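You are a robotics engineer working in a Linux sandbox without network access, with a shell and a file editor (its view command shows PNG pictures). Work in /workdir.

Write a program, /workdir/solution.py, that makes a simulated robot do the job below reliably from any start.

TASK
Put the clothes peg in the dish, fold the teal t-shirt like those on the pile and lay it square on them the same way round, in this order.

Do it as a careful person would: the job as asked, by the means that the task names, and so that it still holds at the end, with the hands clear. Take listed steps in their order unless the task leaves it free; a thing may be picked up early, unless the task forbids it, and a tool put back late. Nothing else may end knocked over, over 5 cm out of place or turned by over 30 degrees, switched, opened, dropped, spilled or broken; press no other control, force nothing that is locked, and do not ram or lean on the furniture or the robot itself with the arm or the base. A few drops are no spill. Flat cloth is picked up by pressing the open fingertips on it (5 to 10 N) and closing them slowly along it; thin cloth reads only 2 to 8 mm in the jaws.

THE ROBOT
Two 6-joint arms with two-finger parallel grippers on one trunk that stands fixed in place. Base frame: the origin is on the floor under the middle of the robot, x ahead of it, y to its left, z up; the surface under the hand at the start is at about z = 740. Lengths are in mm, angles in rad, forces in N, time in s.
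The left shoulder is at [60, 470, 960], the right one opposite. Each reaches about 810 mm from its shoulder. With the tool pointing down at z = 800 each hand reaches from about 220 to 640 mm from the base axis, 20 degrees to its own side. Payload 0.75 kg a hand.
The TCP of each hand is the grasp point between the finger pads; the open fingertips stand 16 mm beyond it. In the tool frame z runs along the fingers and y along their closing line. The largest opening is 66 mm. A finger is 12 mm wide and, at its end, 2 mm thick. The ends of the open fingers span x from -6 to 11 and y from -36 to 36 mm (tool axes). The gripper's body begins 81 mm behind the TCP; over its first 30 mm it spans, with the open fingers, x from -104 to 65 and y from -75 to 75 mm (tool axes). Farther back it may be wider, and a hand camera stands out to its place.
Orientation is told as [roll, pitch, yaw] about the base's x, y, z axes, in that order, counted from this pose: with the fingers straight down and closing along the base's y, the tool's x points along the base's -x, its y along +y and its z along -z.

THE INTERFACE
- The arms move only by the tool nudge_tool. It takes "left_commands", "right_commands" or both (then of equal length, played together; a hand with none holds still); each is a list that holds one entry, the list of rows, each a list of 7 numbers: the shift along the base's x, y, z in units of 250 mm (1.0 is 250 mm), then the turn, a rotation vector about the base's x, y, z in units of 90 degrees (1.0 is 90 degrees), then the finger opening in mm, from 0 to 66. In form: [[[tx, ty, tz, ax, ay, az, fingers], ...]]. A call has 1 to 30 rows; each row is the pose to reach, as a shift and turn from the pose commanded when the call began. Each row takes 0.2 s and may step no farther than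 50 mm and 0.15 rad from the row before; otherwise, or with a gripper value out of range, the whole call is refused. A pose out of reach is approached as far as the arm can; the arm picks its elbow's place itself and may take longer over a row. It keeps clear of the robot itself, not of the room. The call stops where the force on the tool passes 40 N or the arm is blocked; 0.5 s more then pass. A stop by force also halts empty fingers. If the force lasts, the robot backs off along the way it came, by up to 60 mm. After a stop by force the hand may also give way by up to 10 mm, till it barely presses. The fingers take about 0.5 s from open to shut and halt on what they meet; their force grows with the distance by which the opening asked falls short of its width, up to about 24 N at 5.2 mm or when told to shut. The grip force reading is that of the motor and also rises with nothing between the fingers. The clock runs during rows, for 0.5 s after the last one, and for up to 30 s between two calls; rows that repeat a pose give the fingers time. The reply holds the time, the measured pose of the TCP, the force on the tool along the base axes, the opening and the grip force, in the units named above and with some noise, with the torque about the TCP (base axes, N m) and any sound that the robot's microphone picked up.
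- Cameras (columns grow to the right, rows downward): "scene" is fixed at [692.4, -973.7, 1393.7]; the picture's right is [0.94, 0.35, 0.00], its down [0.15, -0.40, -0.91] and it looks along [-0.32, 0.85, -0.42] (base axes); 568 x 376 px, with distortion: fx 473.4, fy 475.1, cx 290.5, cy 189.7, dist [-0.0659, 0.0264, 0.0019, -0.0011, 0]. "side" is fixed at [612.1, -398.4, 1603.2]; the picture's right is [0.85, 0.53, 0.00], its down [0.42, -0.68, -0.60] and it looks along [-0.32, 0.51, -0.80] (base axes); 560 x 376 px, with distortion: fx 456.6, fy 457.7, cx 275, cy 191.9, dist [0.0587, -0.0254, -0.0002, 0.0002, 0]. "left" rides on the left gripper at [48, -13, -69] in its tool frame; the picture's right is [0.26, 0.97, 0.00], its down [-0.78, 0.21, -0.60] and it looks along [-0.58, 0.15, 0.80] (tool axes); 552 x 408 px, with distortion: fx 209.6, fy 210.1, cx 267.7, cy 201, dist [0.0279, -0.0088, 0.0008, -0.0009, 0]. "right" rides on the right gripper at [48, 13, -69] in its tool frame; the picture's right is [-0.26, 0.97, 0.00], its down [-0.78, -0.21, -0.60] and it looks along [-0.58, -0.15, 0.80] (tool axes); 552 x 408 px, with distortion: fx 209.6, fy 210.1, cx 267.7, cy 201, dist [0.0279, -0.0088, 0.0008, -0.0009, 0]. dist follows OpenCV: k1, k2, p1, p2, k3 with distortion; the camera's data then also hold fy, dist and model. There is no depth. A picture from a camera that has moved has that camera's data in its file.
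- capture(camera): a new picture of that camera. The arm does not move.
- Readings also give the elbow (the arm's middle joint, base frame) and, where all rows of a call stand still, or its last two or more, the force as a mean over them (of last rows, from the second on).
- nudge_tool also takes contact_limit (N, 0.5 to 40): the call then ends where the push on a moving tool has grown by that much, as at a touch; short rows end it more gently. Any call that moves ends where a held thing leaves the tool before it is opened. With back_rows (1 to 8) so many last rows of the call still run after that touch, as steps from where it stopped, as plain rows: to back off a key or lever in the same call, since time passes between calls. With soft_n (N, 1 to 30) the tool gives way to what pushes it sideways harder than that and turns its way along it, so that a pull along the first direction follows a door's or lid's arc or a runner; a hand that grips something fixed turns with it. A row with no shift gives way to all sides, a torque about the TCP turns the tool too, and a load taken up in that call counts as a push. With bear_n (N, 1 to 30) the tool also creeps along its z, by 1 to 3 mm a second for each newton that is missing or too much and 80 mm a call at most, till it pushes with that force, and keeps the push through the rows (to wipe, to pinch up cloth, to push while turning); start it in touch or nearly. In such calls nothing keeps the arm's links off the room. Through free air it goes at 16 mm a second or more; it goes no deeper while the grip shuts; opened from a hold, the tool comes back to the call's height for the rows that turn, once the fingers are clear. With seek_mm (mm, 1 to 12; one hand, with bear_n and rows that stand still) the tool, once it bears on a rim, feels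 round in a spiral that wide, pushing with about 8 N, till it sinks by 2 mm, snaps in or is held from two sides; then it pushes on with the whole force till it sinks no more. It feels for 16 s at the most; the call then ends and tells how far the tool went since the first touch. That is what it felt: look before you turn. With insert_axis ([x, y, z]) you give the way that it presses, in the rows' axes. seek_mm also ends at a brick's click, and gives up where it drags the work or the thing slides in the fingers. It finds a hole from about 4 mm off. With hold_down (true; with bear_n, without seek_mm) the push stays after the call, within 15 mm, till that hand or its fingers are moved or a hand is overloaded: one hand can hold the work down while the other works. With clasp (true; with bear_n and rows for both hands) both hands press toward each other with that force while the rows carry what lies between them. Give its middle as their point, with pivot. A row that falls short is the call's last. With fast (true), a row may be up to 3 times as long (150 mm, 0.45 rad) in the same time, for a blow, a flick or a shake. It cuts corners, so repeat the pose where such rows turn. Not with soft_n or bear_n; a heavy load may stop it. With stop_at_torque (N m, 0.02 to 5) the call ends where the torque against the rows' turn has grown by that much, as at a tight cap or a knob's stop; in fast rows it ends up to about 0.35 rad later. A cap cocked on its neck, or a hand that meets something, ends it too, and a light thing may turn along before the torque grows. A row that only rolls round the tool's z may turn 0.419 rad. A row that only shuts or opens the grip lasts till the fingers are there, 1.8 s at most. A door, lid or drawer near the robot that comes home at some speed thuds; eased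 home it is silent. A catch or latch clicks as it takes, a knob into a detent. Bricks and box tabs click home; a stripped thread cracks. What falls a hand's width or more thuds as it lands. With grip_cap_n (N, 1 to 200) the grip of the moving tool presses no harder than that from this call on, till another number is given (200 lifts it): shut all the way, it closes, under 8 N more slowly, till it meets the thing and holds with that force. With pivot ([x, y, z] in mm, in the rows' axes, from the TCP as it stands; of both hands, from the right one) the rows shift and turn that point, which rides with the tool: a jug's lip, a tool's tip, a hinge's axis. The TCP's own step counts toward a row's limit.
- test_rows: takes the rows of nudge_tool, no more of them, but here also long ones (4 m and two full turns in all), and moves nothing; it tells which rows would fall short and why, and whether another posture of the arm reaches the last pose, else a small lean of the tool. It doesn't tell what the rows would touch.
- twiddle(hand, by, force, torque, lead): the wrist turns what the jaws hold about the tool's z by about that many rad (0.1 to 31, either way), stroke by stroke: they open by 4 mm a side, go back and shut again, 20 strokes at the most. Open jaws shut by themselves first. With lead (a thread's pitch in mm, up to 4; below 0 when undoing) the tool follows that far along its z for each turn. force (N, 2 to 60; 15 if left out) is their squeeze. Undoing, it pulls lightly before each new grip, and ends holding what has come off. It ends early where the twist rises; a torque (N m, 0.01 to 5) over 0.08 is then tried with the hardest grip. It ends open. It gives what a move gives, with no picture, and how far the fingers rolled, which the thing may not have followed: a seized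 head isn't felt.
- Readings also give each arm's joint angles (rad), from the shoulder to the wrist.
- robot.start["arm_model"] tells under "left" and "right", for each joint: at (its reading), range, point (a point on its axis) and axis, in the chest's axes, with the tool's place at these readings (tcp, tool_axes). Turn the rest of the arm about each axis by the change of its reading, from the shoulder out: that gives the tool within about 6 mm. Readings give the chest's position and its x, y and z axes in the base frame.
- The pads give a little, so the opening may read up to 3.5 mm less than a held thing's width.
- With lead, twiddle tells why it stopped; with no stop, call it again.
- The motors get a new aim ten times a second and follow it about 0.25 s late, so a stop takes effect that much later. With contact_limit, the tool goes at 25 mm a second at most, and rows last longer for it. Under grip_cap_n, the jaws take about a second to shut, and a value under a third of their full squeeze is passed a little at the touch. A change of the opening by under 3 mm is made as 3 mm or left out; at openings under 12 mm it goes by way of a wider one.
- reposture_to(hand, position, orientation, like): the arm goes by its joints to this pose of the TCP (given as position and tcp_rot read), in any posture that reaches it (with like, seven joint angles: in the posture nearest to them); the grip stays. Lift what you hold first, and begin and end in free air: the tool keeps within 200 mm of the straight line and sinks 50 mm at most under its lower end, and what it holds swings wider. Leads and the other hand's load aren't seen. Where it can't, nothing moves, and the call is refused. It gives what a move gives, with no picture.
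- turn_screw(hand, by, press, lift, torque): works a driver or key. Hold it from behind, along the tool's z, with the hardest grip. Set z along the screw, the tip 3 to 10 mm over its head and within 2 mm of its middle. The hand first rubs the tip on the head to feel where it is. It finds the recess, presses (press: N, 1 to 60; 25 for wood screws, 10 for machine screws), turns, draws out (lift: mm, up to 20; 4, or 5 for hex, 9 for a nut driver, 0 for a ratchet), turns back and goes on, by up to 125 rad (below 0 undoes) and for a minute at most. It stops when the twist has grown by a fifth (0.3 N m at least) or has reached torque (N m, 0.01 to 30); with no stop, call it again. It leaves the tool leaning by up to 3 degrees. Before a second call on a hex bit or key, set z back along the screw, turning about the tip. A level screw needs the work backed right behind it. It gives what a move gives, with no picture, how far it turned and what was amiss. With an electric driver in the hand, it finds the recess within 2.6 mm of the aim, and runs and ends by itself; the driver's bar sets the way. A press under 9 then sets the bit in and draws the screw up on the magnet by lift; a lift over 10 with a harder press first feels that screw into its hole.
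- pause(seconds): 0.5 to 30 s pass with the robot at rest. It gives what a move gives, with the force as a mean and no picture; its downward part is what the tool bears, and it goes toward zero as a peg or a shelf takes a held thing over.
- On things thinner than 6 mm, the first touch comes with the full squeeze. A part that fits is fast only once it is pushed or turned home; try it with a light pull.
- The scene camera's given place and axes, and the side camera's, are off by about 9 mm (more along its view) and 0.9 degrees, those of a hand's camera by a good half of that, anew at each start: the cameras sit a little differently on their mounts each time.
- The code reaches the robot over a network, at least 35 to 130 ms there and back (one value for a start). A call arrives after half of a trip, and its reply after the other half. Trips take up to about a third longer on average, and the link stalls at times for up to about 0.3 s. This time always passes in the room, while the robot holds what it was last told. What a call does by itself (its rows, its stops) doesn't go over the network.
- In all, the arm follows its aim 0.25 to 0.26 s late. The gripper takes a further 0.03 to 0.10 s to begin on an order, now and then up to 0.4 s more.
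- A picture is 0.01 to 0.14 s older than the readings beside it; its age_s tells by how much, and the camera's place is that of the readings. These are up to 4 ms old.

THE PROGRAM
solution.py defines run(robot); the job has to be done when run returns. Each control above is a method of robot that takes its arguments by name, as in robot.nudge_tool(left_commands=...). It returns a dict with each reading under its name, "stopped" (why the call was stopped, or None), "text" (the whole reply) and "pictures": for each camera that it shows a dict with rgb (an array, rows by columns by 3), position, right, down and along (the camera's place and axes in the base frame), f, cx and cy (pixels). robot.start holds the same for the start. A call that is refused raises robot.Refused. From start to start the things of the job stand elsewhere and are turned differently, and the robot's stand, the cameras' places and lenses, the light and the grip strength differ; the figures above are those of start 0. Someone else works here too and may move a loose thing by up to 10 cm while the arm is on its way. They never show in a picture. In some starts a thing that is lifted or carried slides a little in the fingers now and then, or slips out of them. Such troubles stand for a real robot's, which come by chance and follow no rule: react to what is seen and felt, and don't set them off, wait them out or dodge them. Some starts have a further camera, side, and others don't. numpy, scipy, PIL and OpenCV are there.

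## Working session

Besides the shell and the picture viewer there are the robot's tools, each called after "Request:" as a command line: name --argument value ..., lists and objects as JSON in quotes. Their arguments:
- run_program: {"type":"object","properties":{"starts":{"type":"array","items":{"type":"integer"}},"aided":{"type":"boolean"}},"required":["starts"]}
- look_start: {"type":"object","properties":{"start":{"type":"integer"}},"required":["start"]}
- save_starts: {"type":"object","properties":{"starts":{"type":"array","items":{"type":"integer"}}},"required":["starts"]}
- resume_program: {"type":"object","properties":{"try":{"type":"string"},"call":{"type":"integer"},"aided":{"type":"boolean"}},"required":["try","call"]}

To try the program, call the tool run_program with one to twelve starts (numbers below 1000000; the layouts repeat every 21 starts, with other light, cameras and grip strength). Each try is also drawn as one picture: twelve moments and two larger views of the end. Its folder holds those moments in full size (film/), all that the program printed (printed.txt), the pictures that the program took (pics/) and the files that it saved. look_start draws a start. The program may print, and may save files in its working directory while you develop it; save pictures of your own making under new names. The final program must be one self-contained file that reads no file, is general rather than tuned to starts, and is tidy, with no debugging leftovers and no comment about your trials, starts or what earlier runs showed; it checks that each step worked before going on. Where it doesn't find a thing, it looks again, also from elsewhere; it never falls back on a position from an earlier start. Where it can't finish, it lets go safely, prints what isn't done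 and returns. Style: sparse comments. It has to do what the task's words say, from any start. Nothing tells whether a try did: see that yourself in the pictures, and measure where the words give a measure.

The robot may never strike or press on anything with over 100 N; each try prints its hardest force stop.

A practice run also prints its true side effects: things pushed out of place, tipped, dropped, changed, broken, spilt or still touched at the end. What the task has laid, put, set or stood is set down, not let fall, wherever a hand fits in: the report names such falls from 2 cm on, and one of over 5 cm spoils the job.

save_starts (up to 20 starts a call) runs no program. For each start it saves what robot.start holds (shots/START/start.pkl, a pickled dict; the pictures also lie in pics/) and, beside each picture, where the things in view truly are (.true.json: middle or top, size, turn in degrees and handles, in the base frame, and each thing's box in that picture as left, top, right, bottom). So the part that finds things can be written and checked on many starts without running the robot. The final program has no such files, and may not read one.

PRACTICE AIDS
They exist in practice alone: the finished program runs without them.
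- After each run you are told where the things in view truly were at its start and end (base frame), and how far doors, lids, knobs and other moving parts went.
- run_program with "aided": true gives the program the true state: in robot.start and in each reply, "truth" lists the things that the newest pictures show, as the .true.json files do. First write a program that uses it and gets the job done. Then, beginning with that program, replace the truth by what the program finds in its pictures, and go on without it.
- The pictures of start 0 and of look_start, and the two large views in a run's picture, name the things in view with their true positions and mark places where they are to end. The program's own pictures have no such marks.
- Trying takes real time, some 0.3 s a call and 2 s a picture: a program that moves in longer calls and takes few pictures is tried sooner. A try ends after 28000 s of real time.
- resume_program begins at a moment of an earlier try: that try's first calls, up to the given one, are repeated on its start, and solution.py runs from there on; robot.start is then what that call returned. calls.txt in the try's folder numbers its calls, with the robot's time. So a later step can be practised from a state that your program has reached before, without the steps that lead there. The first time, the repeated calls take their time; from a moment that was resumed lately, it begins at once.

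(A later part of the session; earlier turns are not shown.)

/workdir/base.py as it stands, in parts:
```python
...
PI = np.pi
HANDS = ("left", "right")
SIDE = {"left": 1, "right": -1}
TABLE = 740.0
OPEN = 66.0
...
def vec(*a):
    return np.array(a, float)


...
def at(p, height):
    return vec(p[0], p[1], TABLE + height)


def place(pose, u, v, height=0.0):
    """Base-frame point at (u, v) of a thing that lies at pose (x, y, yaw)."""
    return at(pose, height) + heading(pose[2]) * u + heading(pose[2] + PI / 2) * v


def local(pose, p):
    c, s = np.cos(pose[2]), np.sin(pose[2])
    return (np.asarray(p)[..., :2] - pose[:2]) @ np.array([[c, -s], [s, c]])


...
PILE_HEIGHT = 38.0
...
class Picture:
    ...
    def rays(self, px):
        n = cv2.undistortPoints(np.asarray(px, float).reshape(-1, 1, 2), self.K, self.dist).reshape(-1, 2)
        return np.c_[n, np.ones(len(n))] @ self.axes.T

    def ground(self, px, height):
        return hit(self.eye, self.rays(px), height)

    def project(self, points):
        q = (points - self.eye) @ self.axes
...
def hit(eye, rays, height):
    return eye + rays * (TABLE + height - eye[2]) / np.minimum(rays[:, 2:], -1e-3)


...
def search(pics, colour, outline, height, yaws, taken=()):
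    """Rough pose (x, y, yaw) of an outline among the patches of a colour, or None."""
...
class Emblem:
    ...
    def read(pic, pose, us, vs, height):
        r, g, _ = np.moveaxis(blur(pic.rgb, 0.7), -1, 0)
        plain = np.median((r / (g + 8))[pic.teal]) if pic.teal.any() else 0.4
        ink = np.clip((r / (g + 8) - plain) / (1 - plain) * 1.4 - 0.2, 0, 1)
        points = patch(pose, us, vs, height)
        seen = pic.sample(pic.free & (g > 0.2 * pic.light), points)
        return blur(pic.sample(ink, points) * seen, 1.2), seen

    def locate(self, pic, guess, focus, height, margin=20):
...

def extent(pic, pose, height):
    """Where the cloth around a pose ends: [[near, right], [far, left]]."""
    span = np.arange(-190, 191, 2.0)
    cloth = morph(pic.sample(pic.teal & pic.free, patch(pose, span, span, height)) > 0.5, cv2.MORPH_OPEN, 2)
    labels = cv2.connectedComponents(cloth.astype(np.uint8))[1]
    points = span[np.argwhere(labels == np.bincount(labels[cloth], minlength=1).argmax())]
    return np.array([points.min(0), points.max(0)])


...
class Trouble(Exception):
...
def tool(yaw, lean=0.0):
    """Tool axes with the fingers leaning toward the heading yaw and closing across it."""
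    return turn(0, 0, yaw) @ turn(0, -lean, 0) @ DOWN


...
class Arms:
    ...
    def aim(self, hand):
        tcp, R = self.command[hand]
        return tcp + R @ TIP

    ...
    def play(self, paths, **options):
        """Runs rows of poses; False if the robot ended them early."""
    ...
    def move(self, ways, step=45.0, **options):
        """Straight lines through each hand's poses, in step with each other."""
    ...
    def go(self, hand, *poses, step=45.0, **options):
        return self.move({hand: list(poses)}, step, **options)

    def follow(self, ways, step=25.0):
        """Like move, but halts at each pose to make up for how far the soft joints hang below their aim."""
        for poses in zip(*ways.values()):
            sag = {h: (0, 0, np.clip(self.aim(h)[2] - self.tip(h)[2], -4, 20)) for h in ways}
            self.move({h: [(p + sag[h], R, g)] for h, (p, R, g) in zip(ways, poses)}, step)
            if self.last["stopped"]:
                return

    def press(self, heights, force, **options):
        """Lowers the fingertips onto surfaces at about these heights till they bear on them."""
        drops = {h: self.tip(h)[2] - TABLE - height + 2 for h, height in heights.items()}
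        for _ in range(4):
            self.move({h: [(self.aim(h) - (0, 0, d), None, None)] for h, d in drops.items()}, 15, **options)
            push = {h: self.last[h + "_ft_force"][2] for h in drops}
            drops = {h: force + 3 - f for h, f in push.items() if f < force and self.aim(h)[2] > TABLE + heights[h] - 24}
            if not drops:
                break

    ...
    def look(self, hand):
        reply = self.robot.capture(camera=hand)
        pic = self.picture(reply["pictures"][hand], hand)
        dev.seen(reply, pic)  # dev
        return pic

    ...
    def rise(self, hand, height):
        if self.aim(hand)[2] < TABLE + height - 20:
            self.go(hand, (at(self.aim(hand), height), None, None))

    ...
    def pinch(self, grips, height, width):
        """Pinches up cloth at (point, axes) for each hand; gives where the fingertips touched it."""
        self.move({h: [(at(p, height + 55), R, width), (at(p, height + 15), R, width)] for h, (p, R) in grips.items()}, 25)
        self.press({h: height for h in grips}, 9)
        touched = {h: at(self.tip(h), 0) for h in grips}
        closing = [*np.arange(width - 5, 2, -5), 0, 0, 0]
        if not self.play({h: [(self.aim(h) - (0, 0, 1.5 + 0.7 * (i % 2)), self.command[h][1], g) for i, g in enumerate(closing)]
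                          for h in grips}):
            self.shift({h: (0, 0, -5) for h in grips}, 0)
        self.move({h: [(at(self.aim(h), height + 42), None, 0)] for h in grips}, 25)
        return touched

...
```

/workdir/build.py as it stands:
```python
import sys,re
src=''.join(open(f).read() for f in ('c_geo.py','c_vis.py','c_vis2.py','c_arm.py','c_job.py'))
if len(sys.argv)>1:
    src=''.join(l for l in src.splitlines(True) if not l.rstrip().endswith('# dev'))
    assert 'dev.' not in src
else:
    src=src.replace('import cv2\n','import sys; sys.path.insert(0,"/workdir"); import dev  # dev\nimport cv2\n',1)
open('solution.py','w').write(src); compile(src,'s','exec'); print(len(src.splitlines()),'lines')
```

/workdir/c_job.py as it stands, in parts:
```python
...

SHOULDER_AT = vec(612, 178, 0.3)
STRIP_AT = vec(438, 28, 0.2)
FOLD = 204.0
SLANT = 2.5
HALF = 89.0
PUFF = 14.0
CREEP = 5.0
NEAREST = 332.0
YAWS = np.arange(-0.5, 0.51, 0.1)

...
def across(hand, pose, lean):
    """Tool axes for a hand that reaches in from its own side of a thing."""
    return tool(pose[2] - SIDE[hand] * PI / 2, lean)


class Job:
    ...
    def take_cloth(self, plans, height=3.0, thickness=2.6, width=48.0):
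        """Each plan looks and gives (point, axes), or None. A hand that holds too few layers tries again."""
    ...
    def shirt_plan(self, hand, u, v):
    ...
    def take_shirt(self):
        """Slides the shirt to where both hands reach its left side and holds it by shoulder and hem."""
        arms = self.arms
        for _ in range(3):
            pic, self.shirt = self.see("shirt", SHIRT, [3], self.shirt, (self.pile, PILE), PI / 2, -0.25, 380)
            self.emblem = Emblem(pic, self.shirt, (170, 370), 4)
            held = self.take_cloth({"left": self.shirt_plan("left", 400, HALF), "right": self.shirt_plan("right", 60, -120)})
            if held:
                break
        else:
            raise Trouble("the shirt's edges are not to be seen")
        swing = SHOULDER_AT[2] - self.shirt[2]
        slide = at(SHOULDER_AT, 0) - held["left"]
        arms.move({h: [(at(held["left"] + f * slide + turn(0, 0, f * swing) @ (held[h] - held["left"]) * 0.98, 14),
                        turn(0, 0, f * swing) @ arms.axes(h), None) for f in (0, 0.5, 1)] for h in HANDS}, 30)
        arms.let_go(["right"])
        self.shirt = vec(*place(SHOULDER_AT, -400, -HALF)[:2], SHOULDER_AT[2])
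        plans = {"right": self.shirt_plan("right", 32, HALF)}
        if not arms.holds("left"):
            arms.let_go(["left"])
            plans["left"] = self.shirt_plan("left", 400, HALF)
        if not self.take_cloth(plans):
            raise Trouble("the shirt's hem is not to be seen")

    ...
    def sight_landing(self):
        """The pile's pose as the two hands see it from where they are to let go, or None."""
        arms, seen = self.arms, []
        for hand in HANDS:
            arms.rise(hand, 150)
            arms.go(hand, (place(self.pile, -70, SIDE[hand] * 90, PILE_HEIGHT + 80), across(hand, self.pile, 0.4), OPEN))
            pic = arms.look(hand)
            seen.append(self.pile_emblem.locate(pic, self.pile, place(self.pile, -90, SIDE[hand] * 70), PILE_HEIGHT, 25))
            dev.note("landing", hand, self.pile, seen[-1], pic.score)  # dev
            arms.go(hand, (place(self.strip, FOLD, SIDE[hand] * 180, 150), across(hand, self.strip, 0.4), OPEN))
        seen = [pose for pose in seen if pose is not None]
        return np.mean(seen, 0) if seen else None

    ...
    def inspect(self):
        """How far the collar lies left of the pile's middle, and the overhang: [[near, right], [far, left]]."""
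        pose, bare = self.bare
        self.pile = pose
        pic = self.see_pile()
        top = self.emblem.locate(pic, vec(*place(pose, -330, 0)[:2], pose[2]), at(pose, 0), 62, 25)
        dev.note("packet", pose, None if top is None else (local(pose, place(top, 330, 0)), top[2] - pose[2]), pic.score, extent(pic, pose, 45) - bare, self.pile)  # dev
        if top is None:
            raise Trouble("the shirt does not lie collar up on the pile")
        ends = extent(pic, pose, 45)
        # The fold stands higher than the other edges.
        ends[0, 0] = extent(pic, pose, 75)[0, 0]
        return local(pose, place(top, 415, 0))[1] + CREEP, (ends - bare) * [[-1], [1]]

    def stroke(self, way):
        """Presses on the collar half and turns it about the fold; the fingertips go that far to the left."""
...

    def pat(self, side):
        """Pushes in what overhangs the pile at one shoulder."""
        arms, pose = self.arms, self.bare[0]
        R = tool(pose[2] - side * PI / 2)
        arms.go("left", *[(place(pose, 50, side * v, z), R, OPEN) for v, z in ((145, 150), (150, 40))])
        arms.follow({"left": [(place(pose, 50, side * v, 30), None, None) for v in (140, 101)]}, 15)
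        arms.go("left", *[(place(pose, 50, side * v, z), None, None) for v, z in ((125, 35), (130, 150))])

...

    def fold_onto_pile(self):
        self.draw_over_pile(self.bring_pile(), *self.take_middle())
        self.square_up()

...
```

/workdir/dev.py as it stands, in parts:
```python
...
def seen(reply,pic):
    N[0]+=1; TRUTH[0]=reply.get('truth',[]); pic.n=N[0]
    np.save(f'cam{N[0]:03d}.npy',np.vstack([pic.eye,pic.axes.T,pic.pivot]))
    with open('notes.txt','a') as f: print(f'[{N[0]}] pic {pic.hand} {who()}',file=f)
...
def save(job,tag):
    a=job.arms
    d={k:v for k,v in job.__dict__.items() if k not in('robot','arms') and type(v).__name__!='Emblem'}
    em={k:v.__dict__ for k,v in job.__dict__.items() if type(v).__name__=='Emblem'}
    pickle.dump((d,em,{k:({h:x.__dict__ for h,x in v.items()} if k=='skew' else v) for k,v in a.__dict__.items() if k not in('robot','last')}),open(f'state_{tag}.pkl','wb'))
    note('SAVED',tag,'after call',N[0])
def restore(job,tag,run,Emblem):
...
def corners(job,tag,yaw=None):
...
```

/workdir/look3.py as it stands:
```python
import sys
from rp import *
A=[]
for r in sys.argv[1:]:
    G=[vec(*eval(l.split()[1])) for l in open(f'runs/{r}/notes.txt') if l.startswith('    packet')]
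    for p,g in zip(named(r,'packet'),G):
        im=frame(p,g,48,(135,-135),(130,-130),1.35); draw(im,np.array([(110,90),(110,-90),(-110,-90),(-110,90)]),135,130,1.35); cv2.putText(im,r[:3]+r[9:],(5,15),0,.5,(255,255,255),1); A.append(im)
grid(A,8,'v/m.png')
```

```bash
cd /workdir && cp c_job.py c_job_v34.bak && cp c_vis2.py c_vis2_v34.bak && python3 - <<'E'
s=open('c_vis2.py').read()
def rep(a,b):
    global s
    assert s.count(a)==1,(a,s.count(a))
    s=s.replace(a,b)
rep('''def extent(pic, pose, height):
    """Where the cloth around a pose ends: [[near, right], [far, left]]."""
''','''def cloth_around(pic, pose, height):
    """The points (u, v) that the cloth around a pose covers."""
''')
rep('''    points = span[np.argwhere(labels == np.bincount(labels[cloth], minlength=1).argmax())]
    return np.array([points.min(0), points.max(0)])
''','''    return span[np.argwhere(labels == np.bincount(labels[cloth], minlength=1).argmax())]


def extent(pic, pose, height):
    """Where the cloth around a pose ends: [[near, right], [far, left]]."""
    points = cloth_around(pic, pose, height)
    return np.array([points.min(0), points.max(0)])
''')
open('c_vis2.py','w').write(s)
s=open('c_job.py').read()
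rep('''        """How far the collar lies left of the pile's middle, and the overhang: [[near, right], [far, left]]."""
''','''        """The picture, how far the collar lies left of the pile's middle, and the overhang as in extent."""
''')
rep("        return local(pose, place(top, 415, 0))[1] + CREEP,","        return pic, local(pose, place(top, 415, 0))[1] + CREEP,")
a=s.index("    def pat(self, side):"); b=s.index("    def fold_onto_pile")
s=s[:a]+'''    def pat(self, pic, side):
        """Pushes in the cloth that overhangs the pile most on one side."""
        arms, pose = self.arms, self.bare[0]
        us, vs = cloth_around(pic, pose, 45).T
        u, R = np.clip(us[side * vs > (side * vs).max() - 5].mean(), -80, 70), tool(pose[2] - side * PI / 2)
        arms.go("left", *[(place(pose, u, side * v, z), R, 28) for v, z in ((145, 150), (150, 40))])
        arms.follow({"left": [(place(pose, u, side * v, 30), None, None) for v in (140, 98)]}, 15)
        arms.go("left", *[(place(pose, u, side * v, z), None, None) for v, z in ((125, 35), (130, 150))])

    def square_up(self):
        pic, off, out = self.inspect()
        dev.corners(self, "laid")  # dev
        dev.save(self, "laid")  # dev
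        way = -np.sign(off)
        for _ in range(2):
            if -way * off > 16:
                self.stroke(way * min(abs(off), 28))
                pic, off, out = self.inspect()
                dev.corners(self, "patted")  # dev
        for side, row in ((-1, 0), (-1, 0), (1, 1)):
            if out[row, 1] > 13:
                self.pat(pic, side)
                pic, off, out = self.inspect()
                dev.corners(self, "patted")  # dev
        if out.max() > 30 or abs(off) > 30:
            raise Trouble("the shirt does not lie square on the pile")

'''+s[b:]
open('c_job.py','w').write(s)
E
python3 build.py && cp solution.py base.py
cat > exp13.py <<'E'

def run(robot):
    import os
    k=os.getcwd().split('start')[-1]
    job = Job(robot); dev.restore(job, 'laid', {'183':'034','174':'029','185':'033','170':'033'}[k], Emblem)
    job.arms.last = robot.pause(seconds=0.5)
    job.square_up()
E
cat base.py exp13.py > solution.py; grep -H "SAVED laid" runs/034_start183/notes.txt runs/029_start174/notes.txt runs/033_start185/notes.txt runs/033_start170/notes.txt
```

```text
1288 lines
runs/034_start183/notes.txt:    SAVED laid after call 113
runs/029_start174/notes.txt:    SAVED laid after call 115
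runs/033_start185/notes.txt:    SAVED laid after call 119
runs/033_start170/notes.txt:    SAVED laid after call 118
```

Request:
resume_program --try "runs/034_start183" --call 113 --aided true

```text
start 183: the program ran to its end; ended at 226 s after 21 calls; force stops 0; side effects: class pile was pushed out of place; picture: runs/035_start183/film.png
truly, at the start (base frame, mm): clothes peg middle [277.0, -178.0, 748.0], turned 3.0 degrees; class dish top [545.0, 560.0, 745.0], turned -90.0 degrees; teal t-shirt middle [468.0, 190.0, 742.0], its own corners (two of the hem, then the upper outer ends) [[237.0, 357.0, 742.0], [237.0, 24.0, 742.0], [583.0, -62.0, 743.0], [583.0, 442.0, 743.0]], the middle of its top edge [671.0, 190.0, 742.0], 100% lying open; folded teal t-shirt middle [354.0, 558.0, 771.0], turned -89.0 degrees; folded teal t-shirt middle [353.0, 561.0, 750.0], turned -92.0 degrees; napkin middle [440.0, -230.0, 755.0], its own corners [[436.0, -138.0, 741.0], [396.0, -224.0, 741.0], [435.0, -387.0, 741.0], [569.0, -201.0, 741.0]], 31% lying open; dish middle [545.0, 560.0, 755.0], turned -90.0 degrees; flavour card middle [255.0, -310.0, 773.0], turned -90.0 degrees
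truly, at the end (base frame, mm): clothes peg middle [541.0, 548.0, 753.0], turned -92.0 degrees; class dish top [543.0, 560.0, 745.0], turned -90.0 degrees; teal t-shirt middle [334.0, 234.0, 795.0], its own corners (two of the hem, then the upper outer ends) [[422.0, 250.0, 787.0], [418.0, 171.0, 786.0], [398.0, 257.0, 794.0], [386.0, 185.0, 799.0]], the middle of its top edge [452.0, 243.0, 783.0], 28% lying open; flavour card middle [255.0, -310.0, 773.0], turned -90.0 degrees; iced petit four middle [277.0, -430.0, 764.0], turned -96.0 degrees; napkin middle [440.0, -230.0, 755.0], its own corners [[436.0, -138.0, 741.0], [396.0, -224.0, 741.0], [435.0, -387.0, 741.0], [569.0, -201.0, 741.0]], 31% lying open; iced petit four middle [277.0, -507.0, 763.0], turned -92.0 degrees; folded teal t-shirt middle [354.0, 243.0, 771.0], turned -89.0 degrees; sample plate middle [277.0, -545.0, 743.0], turned -90.0 degrees; folded teal t-shirt middle [356.0, 242.0, 750.0], turned -92.0 degrees; iced petit four middle [277.0, -584.0, 763.0], turned -86.0 degrees; iced petit four middle [277.0, -661.0, 763.0], turned -87.0 degrees
truly, parts that move: door lever turns from 0 (shut) to 40 (open) degrees: -0 at the start, -0 to -0 on the way, -0 at the end
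```

Request:
resume_program --try "runs/029_start174" --call 115 --aided true

```text
start 174: the program ran to its end; ended at 231 s after 18 calls; force stops 0; side effects: class pile was pushed out of place; picture: runs/036_start174/film.png
truly, at the start (base frame, mm): clothes peg middle [315.0, -189.0, 748.0], turned -23.0 degrees; class dish top [545.0, 460.0, 745.0], turned -90.0 degrees; teal t-shirt middle [468.0, 90.0, 742.0], its own corners (two of the hem, then the upper outer ends) [[237.0, 256.0, 742.0], [237.0, -77.0, 742.0], [583.0, -163.0, 743.0], [583.0, 342.0, 743.0]], the middle of its top edge [671.0, 90.0, 742.0], 100% lying open; folded teal t-shirt middle [360.0, 428.0, 771.0], turned -90.0 degrees; folded teal t-shirt middle [359.0, 430.0, 750.0], turned -93.0 degrees; napkin middle [440.0, -330.0, 755.0], its own corners [[436.0, -238.0, 741.0], [396.0, -324.0, 741.0], [434.0, -487.0, 741.0], [569.0, -301.0, 741.0]], 31% lying open; dish middle [545.0, 460.0, 755.0], turned -90.0 degrees; flavour card middle [255.0, -410.0, 773.0], turned -90.0 degrees
truly, at the end (base frame, mm): clothes peg middle [548.0, 460.0, 753.0], turned -91.0 degrees; class dish top [546.0, 460.0, 745.0], turned -90.0 degrees; teal t-shirt middle [330.0, 236.0, 796.0], its own corners (two of the hem, then the upper outer ends) [[419.0, 259.0, 787.0], [419.0, 165.0, 786.0], [388.0, 236.0, 796.0], [376.0, 183.0, 802.0]], the middle of its top edge [446.0, 242.0, 783.0], 28% lying open; flavour card middle [255.0, -410.0, 773.0], turned -90.0 degrees; napkin middle [440.0, -330.0, 755.0], its own corners [[436.0, -238.0, 741.0], [396.0, -324.0, 741.0], [434.0, -487.0, 741.0], [569.0, -301.0, 741.0]], 31% lying open; iced petit four middle [277.0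, -530.0, 764.0], turned -96.0 degrees; folded teal t-shirt middle [350.0, 243.0, 771.0], turned -89.0 degrees; folded teal t-shirt middle [351.0, 241.0, 750.0], turned -93.0 degrees; iced petit four middle [277.0, -607.0, 763.0], turned -92.0 degrees; sample plate middle [277.0, -645.0, 743.0], turned -90.0 degrees; dish middle [546.0, 460.0, 755.0], turned -90.0 degrees; iced petit four middle [277.0, -684.0, 763.0], turned -86.0 degrees
```

Request:
resume_program --try "runs/033_start170" --call 118 --aided true

```text
start 170: the program ran to its end; ended at 228 s after 11 calls; force stops 0; side effects: class pile was pushed out of place; picture: runs/037_start170/film.png
truly, at the start (base frame, mm): clothes peg middle [289.0, -187.0, 748.0], turned 62.0 degrees; class dish top [545.0, 560.0, 745.0], turned -90.0 degrees; teal t-shirt middle [468.0, 190.0, 742.0], its own corners (two of the hem, then the upper outer ends) [[237.0, 356.0, 742.0], [237.0, 23.0, 742.0], [583.0, -63.0, 743.0], [583.0, 442.0, 743.0]], the middle of its top edge [671.0, 190.0, 742.0], 100% lying open; folded teal t-shirt middle [354.0, 548.0, 771.0], turned -87.0 degrees; napkin middle [440.0, -230.0, 755.0], its own corners [[436.0, -138.0, 741.0], [396.0, -224.0, 741.0], [434.0, -387.0, 741.0], [569.0, -201.0, 741.0]], 31% lying open; folded teal t-shirt middle [354.0, 553.0, 750.0], turned -90.0 degrees; flavour card middle [255.0, -310.0, 773.0], turned -90.0 degrees; dish middle [545.0, 560.0, 755.0], turned -90.0 degrees
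truly, at the end (base frame, mm): clothes peg middle [544.0, 563.0, 753.0], turned 89.0 degrees; class dish top [547.0, 560.0, 745.0], turned -90.0 degrees; teal t-shirt middle [356.0, 244.0, 797.0], its own corners (two of the hem, then the upper outer ends) [[439.0, 275.0, 788.0], [442.0, 201.0, 786.0], [421.0, 240.0, 788.0], [416.0, 239.0, 799.0]], the middle of its top edge [473.0, 253.0, 783.0], 29% lying open; flavour card middle [255.0, -310.0, 773.0], turned -90.0 degrees; iced petit four middle [277.0, -430.0, 764.0], turned -96.0 degrees; napkin middle [440.0, -230.0, 755.0], its own corners [[438.0, -139.0, 741.0], [396.0, -224.0, 741.0], [434.0, -387.0, 741.0], [569.0, -201.0, 741.0]], 31% lying open; iced petit four middle [277.0, -507.0, 763.0], turned -92.0 degrees; folded teal t-shirt middle [368.0, 249.0, 771.0], turned -89.0 degrees; sample plate middle [277.0, -545.0, 743.0], turned -90.0 degrees; folded teal t-shirt middle [367.0, 251.0, 750.0], turned -91.0 degrees; iced petit four middle [277.0, -584.0, 763.0], turned -86.0 degrees; iced petit four middle [277.0, -661.0, 763.0], turned -87.0 degrees
truly, parts that move: door lever turns from 0 (shut) to 40 (open) degrees: -0 at the start, -0 to -0 on the way, -0 at the end
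```

```bash
cd /workdir && for r in runs/035_* runs/036_* runs/037_*; do echo == $r; cat $r/printed.txt; grep -E "^ +(packet|C laid|C patted)|pat<" $r/notes.txt | cut -c1-150; done; python3 look3.py 035_start183 036_start174 037_start170
```

```text
== runs/035_start183
    packet [355,230,0.02] [[9.4,5.3],0.13] 0.88 [[-18,-16],[6.0,14]] [356,233,0.12]
    C laid [[67,13,48],[67,-61,46],[43,20,54],[34,-50,66],[97,15,43]] 821 [66,66] [[355,236,1.00],[356,241,-2.0]]
    packet [355,230,0.02] [[10,-10],-0.00] 0.89 [[-24,-28],[4.0,-6.0]] [358,224,0.02]
    C patted [[68,3.0,47],[64,-78,46],[44,11,54],[31,-63,57],[98,-4.0,43]] 817 [66,66] [[355,236,0.00],[356,241,-2.0]]
[14] pat<square_up t=220 |l 377,85,782 lag=-3,-5,-2 F=2,0,2 gap=27.8
[17] pat<square_up t=224 |l 372,109,876 lag=2,-9,14 F=0,0,-4 gap=27.8
    packet [355,230,0.02] [[8.0,2.1],0.01] 0.89 [[-24,-10],[2.0,4.0]] [356,232,0.03]
    C patted [[68,5.8,47],[63,-73,46],[44,13,54],[31,-59,59],[98,-1.71,43]] 820 [66,66] [[354,243,1.00],[356,242,-2.0]]
== runs/036_start174
    packet [354,235,-0.01] [[2.4,-5.8],0.07] 0.92 [[-16,-26],[6.0,-4.0]] [350,228,0.02]
    C laid [[70,10,47],[69,-86,46],[38,-11,56],[25,-65,61],[97,-7.3,43]] 822 [66,66] [[352,238,-1.00],[351,240,-3.0]]
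[4] pat<square_up t=217 |l 383,88,780 lag=0,-3,-0 F=1,0,1 gap=27.9
[7] pat<square_up t=220 |l 378,113,877 lag=5,-8,13 F=-1,0,-3 gap=27.9
    packet [354,235,-0.01] [[-2.5,3.7],0.13] 0.91 [[-18,-14],[2.0,4.0]] [346,234,0.08]
    C patted [[69,14,47],[68,-80,46],[38,-7.7,56],[25,-60,62],[96,-2.7,43]] 821 [66,66] [[350,243,1.00],[351,241,-3.0]]
[11] pat<square_up t=225 |l 374,86,785 lag=-3,-1,-5 F=1,-1,2 gap=27.9
[14] pat<square_up t=228 |l 371,112,875 lag=1,-7,15 F=-0,1,-3 gap=27.9
    packet [354,235,-0.01] [[-2.5,3.7],0.13] 0.92 [[-20,-10],[0.00,4.0]] [351,234,0.07]
    C patted [[69,15,47],[68,-79,46],[38,-7.7,56],[25,-60,62],[96,-2.7,43]] 821 [66,66] [[350,243,1.00],[351,241,-3.0]]
== runs/037_start170
    packet [363,249,0.01] [[18,-0.92],0.06] 0.87 [[-10,-14],[12,8.0]] [373,245,0.02]
    C laid [[71,25,48],[73,-49,46],[53,-9.9,48],[48,-11,59],[105,2.2,43]] 818 [66,66] [[368,249,1.00],[367,251,-1.00]]
[4] pat<square_up t=222 |l 407,100,787 lag=-3,-1,-7 F=0,0,2 gap=28.1
[7] pat<square_up t=225 |l 404,122,880 lag=-1,-3,10 F=1,-0,-3 gap=28.1
    packet [363,249,0.01] [[18,-0.92],0.06] 0.87 [[-10,-12],[12,8.0]] [373,246,0.03]
    C patted [[71,25,48],[73,-49,46],[53,-9.9,48],[48,-11,59],[105,2.2,43]] 818 [66,66] [[368,249,1.00],[367,251,-1.00]]
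```

View /workdir/v/m.png

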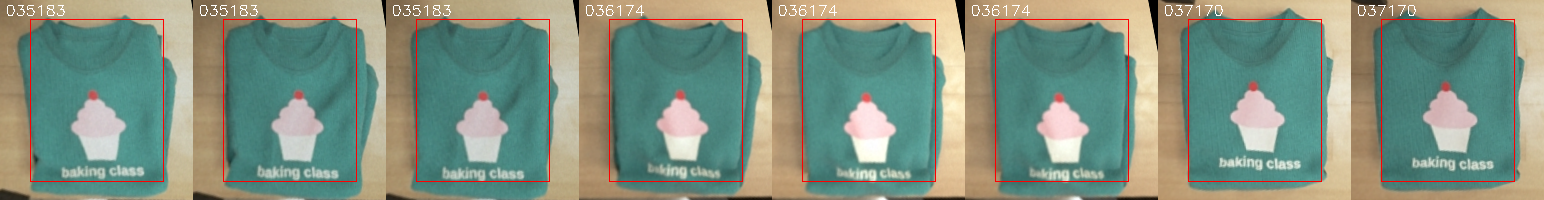

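```bash
cd /workdir && python3 - <<'E'
s=open('c_job.py').read()
def rep(a,b):
    global s
    assert s.count(a)==1,(a,s.count(a))
    s=s.replace(a,b)
rep('''SHOULDER_AT = vec(612, 178, 0.3)
STRIP_AT = vec(438, 28, 0.2)
FOLD = 204.0
SLANT = 2.5
HALF = 89.0
PUFF = 14.0
CREEP = 5.0
NEAREST = 332.0
''','''SHOULDER_AT = vec(612, 178, 0.3)  # where both hands reach the shirt's left side
STRIP_AT = vec(438, 28, 0.2)
FOLD = 204.0  # from the hem to the cross fold
SLANT = 2.5
HALF = 89.0  # half the folded width
PUFF = 14.0  # the strip's height
CREEP = 5.0  # the top shirt's drift as the pile slides back
NEAREST = 332.0  # keeps the pile off the robot's stand
''')
open('c_job.py','w').write(s)
E
python3 build.py && cp solution.py base.py && python3 build.py final && cat > lint.py <<'E'
import ast,re,builtins
src=open('solution.py').read(); T=ast.parse(src)
loads={n.id for n in ast.walk(T) if isinstance(n,ast.Name) and isinstance(n.ctx,ast.Load)}
attrs={n.attr for n in ast.walk(T) if isinstance(n,ast.Attribute) and isinstance(n.ctx,ast.Load)}
for n in T.body:
    if isinstance(n,(ast.FunctionDef,ast.ClassDef)) and n.name not in loads: print('unused top',n.name)
    if isinstance(n,ast.Assign):
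        for t in n.targets:
            if t.id not in loads: print('unused const',t.id)
    if isinstance(n,(ast.Import,ast.ImportFrom)):
        for a in n.names:
            if (a.asname or a.name) not in loads: print('unused import',a.name)
    if isinstance(n,ast.ClassDef):
        for m in n.body:
            if isinstance(m,ast.FunctionDef) and m.name not in attrs and not m.name.startswith('__'): print('unused method',m.name)
for n in ast.walk(T):
    if isinstance(n,ast.Attribute) and isinstance(n.ctx,ast.Store) and n.attr not in attrs: print('unused attr',n.attr,n.lineno)
    if isinstance(n,ast.FunctionDef):
        st={x.id for x in ast.walk(n) if isinstance(x,ast.Name) and isinstance(x.ctx,ast.Store)}|{a.arg for a in n.args.args}
        ld={x.id for x in ast.walk(n) if isinstance(x,ast.Name) and isinstance(x.ctx,ast.Load)}
        if st-ld-{'_','self'}: print('unused local',n.name,st-ld-{'_','self'})
stores={n.id for n in ast.walk(T) if isinstance(n,ast.Name) and isinstance(n.ctx,ast.Store)}|{a.arg for n in ast.walk(T) if isinstance(n,ast.arguments) for a in n.args+[x for x in (n.vararg,n.kwarg) if x]}|{n.name for n in ast.walk(T) if isinstance(n,(ast.FunctionDef,ast.ClassDef,ast.ExceptHandler))}|{a.asname or a.name for n in ast.walk(T) if isinstance(n,(ast.Import,ast.ImportFrom)) for a in n.names}
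print('undefined',loads-stores-set(dir(builtins)))
print('long',[(i+1,len(l)) for i,l in enumerate(src.split('\n')) if len(l)>120])
print([l.strip() for l in src.split('\n') if re.search(r'truth|open\(|pickle|print\(',l)])
E
python3 lint.py; grep -n "#" solution.py | cut -c1-140
```

```text
1288 lines
1255 lines
unused method ground
unused top run
undefined set()
long [(658, 121), (701, 123), (705, 128), (958, 125), (1091, 121), (1093, 121)]
['print(f"Not done: {what} ({trouble}).")']
60:# Outlines in mm: u runs toward the collar, v to the left.
68:# ---------------------------------------------------------------- pictures
452:# -------------------------------------------------------------------- arms
724:# --------------------------------------------------------------------- job
726:SHOULDER_AT = vec(612, 178, 0.3)  # where both hands reach the shirt's left side
728:FOLD = 204.0  # from the hem to the cross fold
730:HALF = 89.0  # half the folded width
731:PUFF = 14.0  # the strip's height
732:CREEP = 5.0  # the top shirt's drift as the pile slides back
733:NEAREST = 332.0  # keeps the pile off the robot's stand
773:    # ---- the peg
793:            # A leaning camera sees less of the near end, so it stands farther back.
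842:        # The arm draws back a little as it starts to rise.
891:                # Glare in the dish can hide a peg that was let go there and lies nowhere else.
905:    # ---- the shirt
1026:    # ---- the pile
1042:        # On the left, the hand first leans in to keep clear of the wall.
1060:        # The pile moves straight away from the line of the two fingers.
1141:        # The hanging halves swing left, so the way over the pile is turned a little to the right.
1144:        # Hands that lean inward keep the tucked sides from springing open.
1172:        # The fold stands higher than the other edges.
```

```bash
cd /workdir && grep -n "ground" c_*.py rp.py | head; python3 - <<'E'
def edit(f,pairs):
    s=open(f).read()
    for a,b in pairs:
        assert s.count(a)==1,(f,a,s.count(a))
        s=s.replace(a,b)
    open(f,'w').write(s)
edit('c_vis.py',[('''    def ground(self, px, height):
        return hit(self.eye, self.rays(px), height)

''','')])
edit('c_arm.py',[
('''            drops = {h: force + 3 - f for h, f in push.items() if f < force and self.aim(h)[2] > TABLE + heights[h] - 24}
''','''            drops = {h: force + 3 - f for h, f in push.items()
                     if f < force and self.aim(h)[2] > TABLE + heights[h] - 24}
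'''),
('''        self.move({h: [(at(p, height + 55), R, width), (at(p, height + 15), R, width)] for h, (p, R) in grips.items()}, 25)
''','''        self.move({h: [(at(p, height + z), R, width) for z in (55, 15)] for h, (p, R) in grips.items()}, 25)
'''),
('''        if not self.play({h: [(self.aim(h) - (0, 0, 1.5 + 0.7 * (i % 2)), self.command[h][1], g) for i, g in enumerate(closing)]
                          for h in grips}):
''','''        if not self.play({h: [(self.aim(h) - (0, 0, 1.5 + 0.7 * (i % 2)), self.command[h][1], g)
                              for i, g in enumerate(closing)] for h in grips}):
''')])
edit('c_job.py',[
('''            held = self.take_cloth({"left": self.shirt_plan("left", 400, HALF), "right": self.shirt_plan("right", 60, -120)})
''','''            held = self.take_cloth({"left": self.shirt_plan("left", 400, HALF),
                                    "right": self.shirt_plan("right", 60, -120)})
'''),
('''            arms.go(hand, (place(self.pile, -70, SIDE[hand] * 90, PILE_HEIGHT + 80), across(hand, self.pile, 0.4), OPEN))
            pic = arms.look(hand)
            seen.append(self.pile_emblem.locate(pic, self.pile, place(self.pile, -90, SIDE[hand] * 70), PILE_HEIGHT, 25))
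''','''            arms.go(hand, (place(self.pile, -70, side * 90, PILE_HEIGHT + 80), across(hand, self.pile, 0.4), OPEN))
            pic = arms.look(hand)
            seen.append(self.pile_emblem.locate(pic, self.pile, place(self.pile, -90, side * 70), PILE_HEIGHT, 25))
'''),
('''        for hand in HANDS:
            arms.rise(hand, 150)
''','''        for hand, side in SIDE.items():
            arms.rise(hand, 150)
'''),
('''place(self.strip, FOLD, SIDE[hand] * 180, 150)''','''place(self.strip, FOLD, side * 180, 150)''')])
E
python3 build.py && cp solution.py base.py && python3 build.py final && python3 lint.py && cp solution.py final_v38.py; cat rp.py
```

```text
c_vis.py:55:    def ground(self, px, height):
1287 lines
1254 lines
unused top run
undefined set()
long []
['print(f"Not done: {what} ({trouble}).")']
from base import *
import glob,cv2
from vis import load
from tv import grid
def shots(run):
    """corrected hand pictures of a run: list of (call, Picture)"""
    fs=sorted(f for f in glob.glob(f'runs/{run}/pics/*.png') if f.endswith(('left.png','right.png')) and '/000_' not in f)
    cs=sorted(glob.glob(f'runs/{run}/cam*.npy')); out=[]
    L=[l for l in open(f'runs/{run}/notes.txt') if l.startswith('    look')]
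    for f,c in zip(fs,cs):
        h=f.split('_')[-1][:-4]; p=Picture(load(f),h); a=np.load(c)
        m=[l for l in L if f'look {h}' in l][-1].split()[-1]
        p.mask_fingers(np.zeros(3) if m=='None' else vec(*eval(m)))
        p.eye,p.axes,p.pivot=a[0],a[1:4].T,a[4]; p.n=int(c[-7:-4]); p.f=f; out.append(p)
    return out
def masks(p,s=.6):
    im=p.rgb[:,:,::-1].copy(); 
    for m,c in ((p.dish,(0,0,255)),(p.teal,(255,255,0)),(p.wood,(255,0,255))):
        im[m&~morph(m,cv2.MORPH_ERODE,1)]=c
    return cv2.resize(im,None,fx=s,fy=s,interpolation=cv2.INTER_AREA)
def frame(p,pose,h,us=(150,-150),vs=(130,-130),s=1.):
    return p.sample(p.rgb[:,:,::-1],patch(pose,np.arange(*us,-s),np.arange(*vs,-s),h)).astype(np.uint8)
def draw(im,outline,u0=150,v0=130,s=1.,c=(0,0,255)):
    cv2.polylines(im,[np.int32(np.rint((vec(u0,v0)-outline)[:,::-1]/s))],True,c,1); return im
def named(run,tag):
    """pictures taken just before a note that begins with tag"""
    S={p.n:p for p in shots(run)}; out=[]; n=None
    for l in open(f'runs/{run}/notes.txt'):
        m=re.match(r'\[(\d+)\] pic',l)
        if m: n=int(m[1])
        if l.strip().startswith(tag): out.append(S[n])
    return out
```

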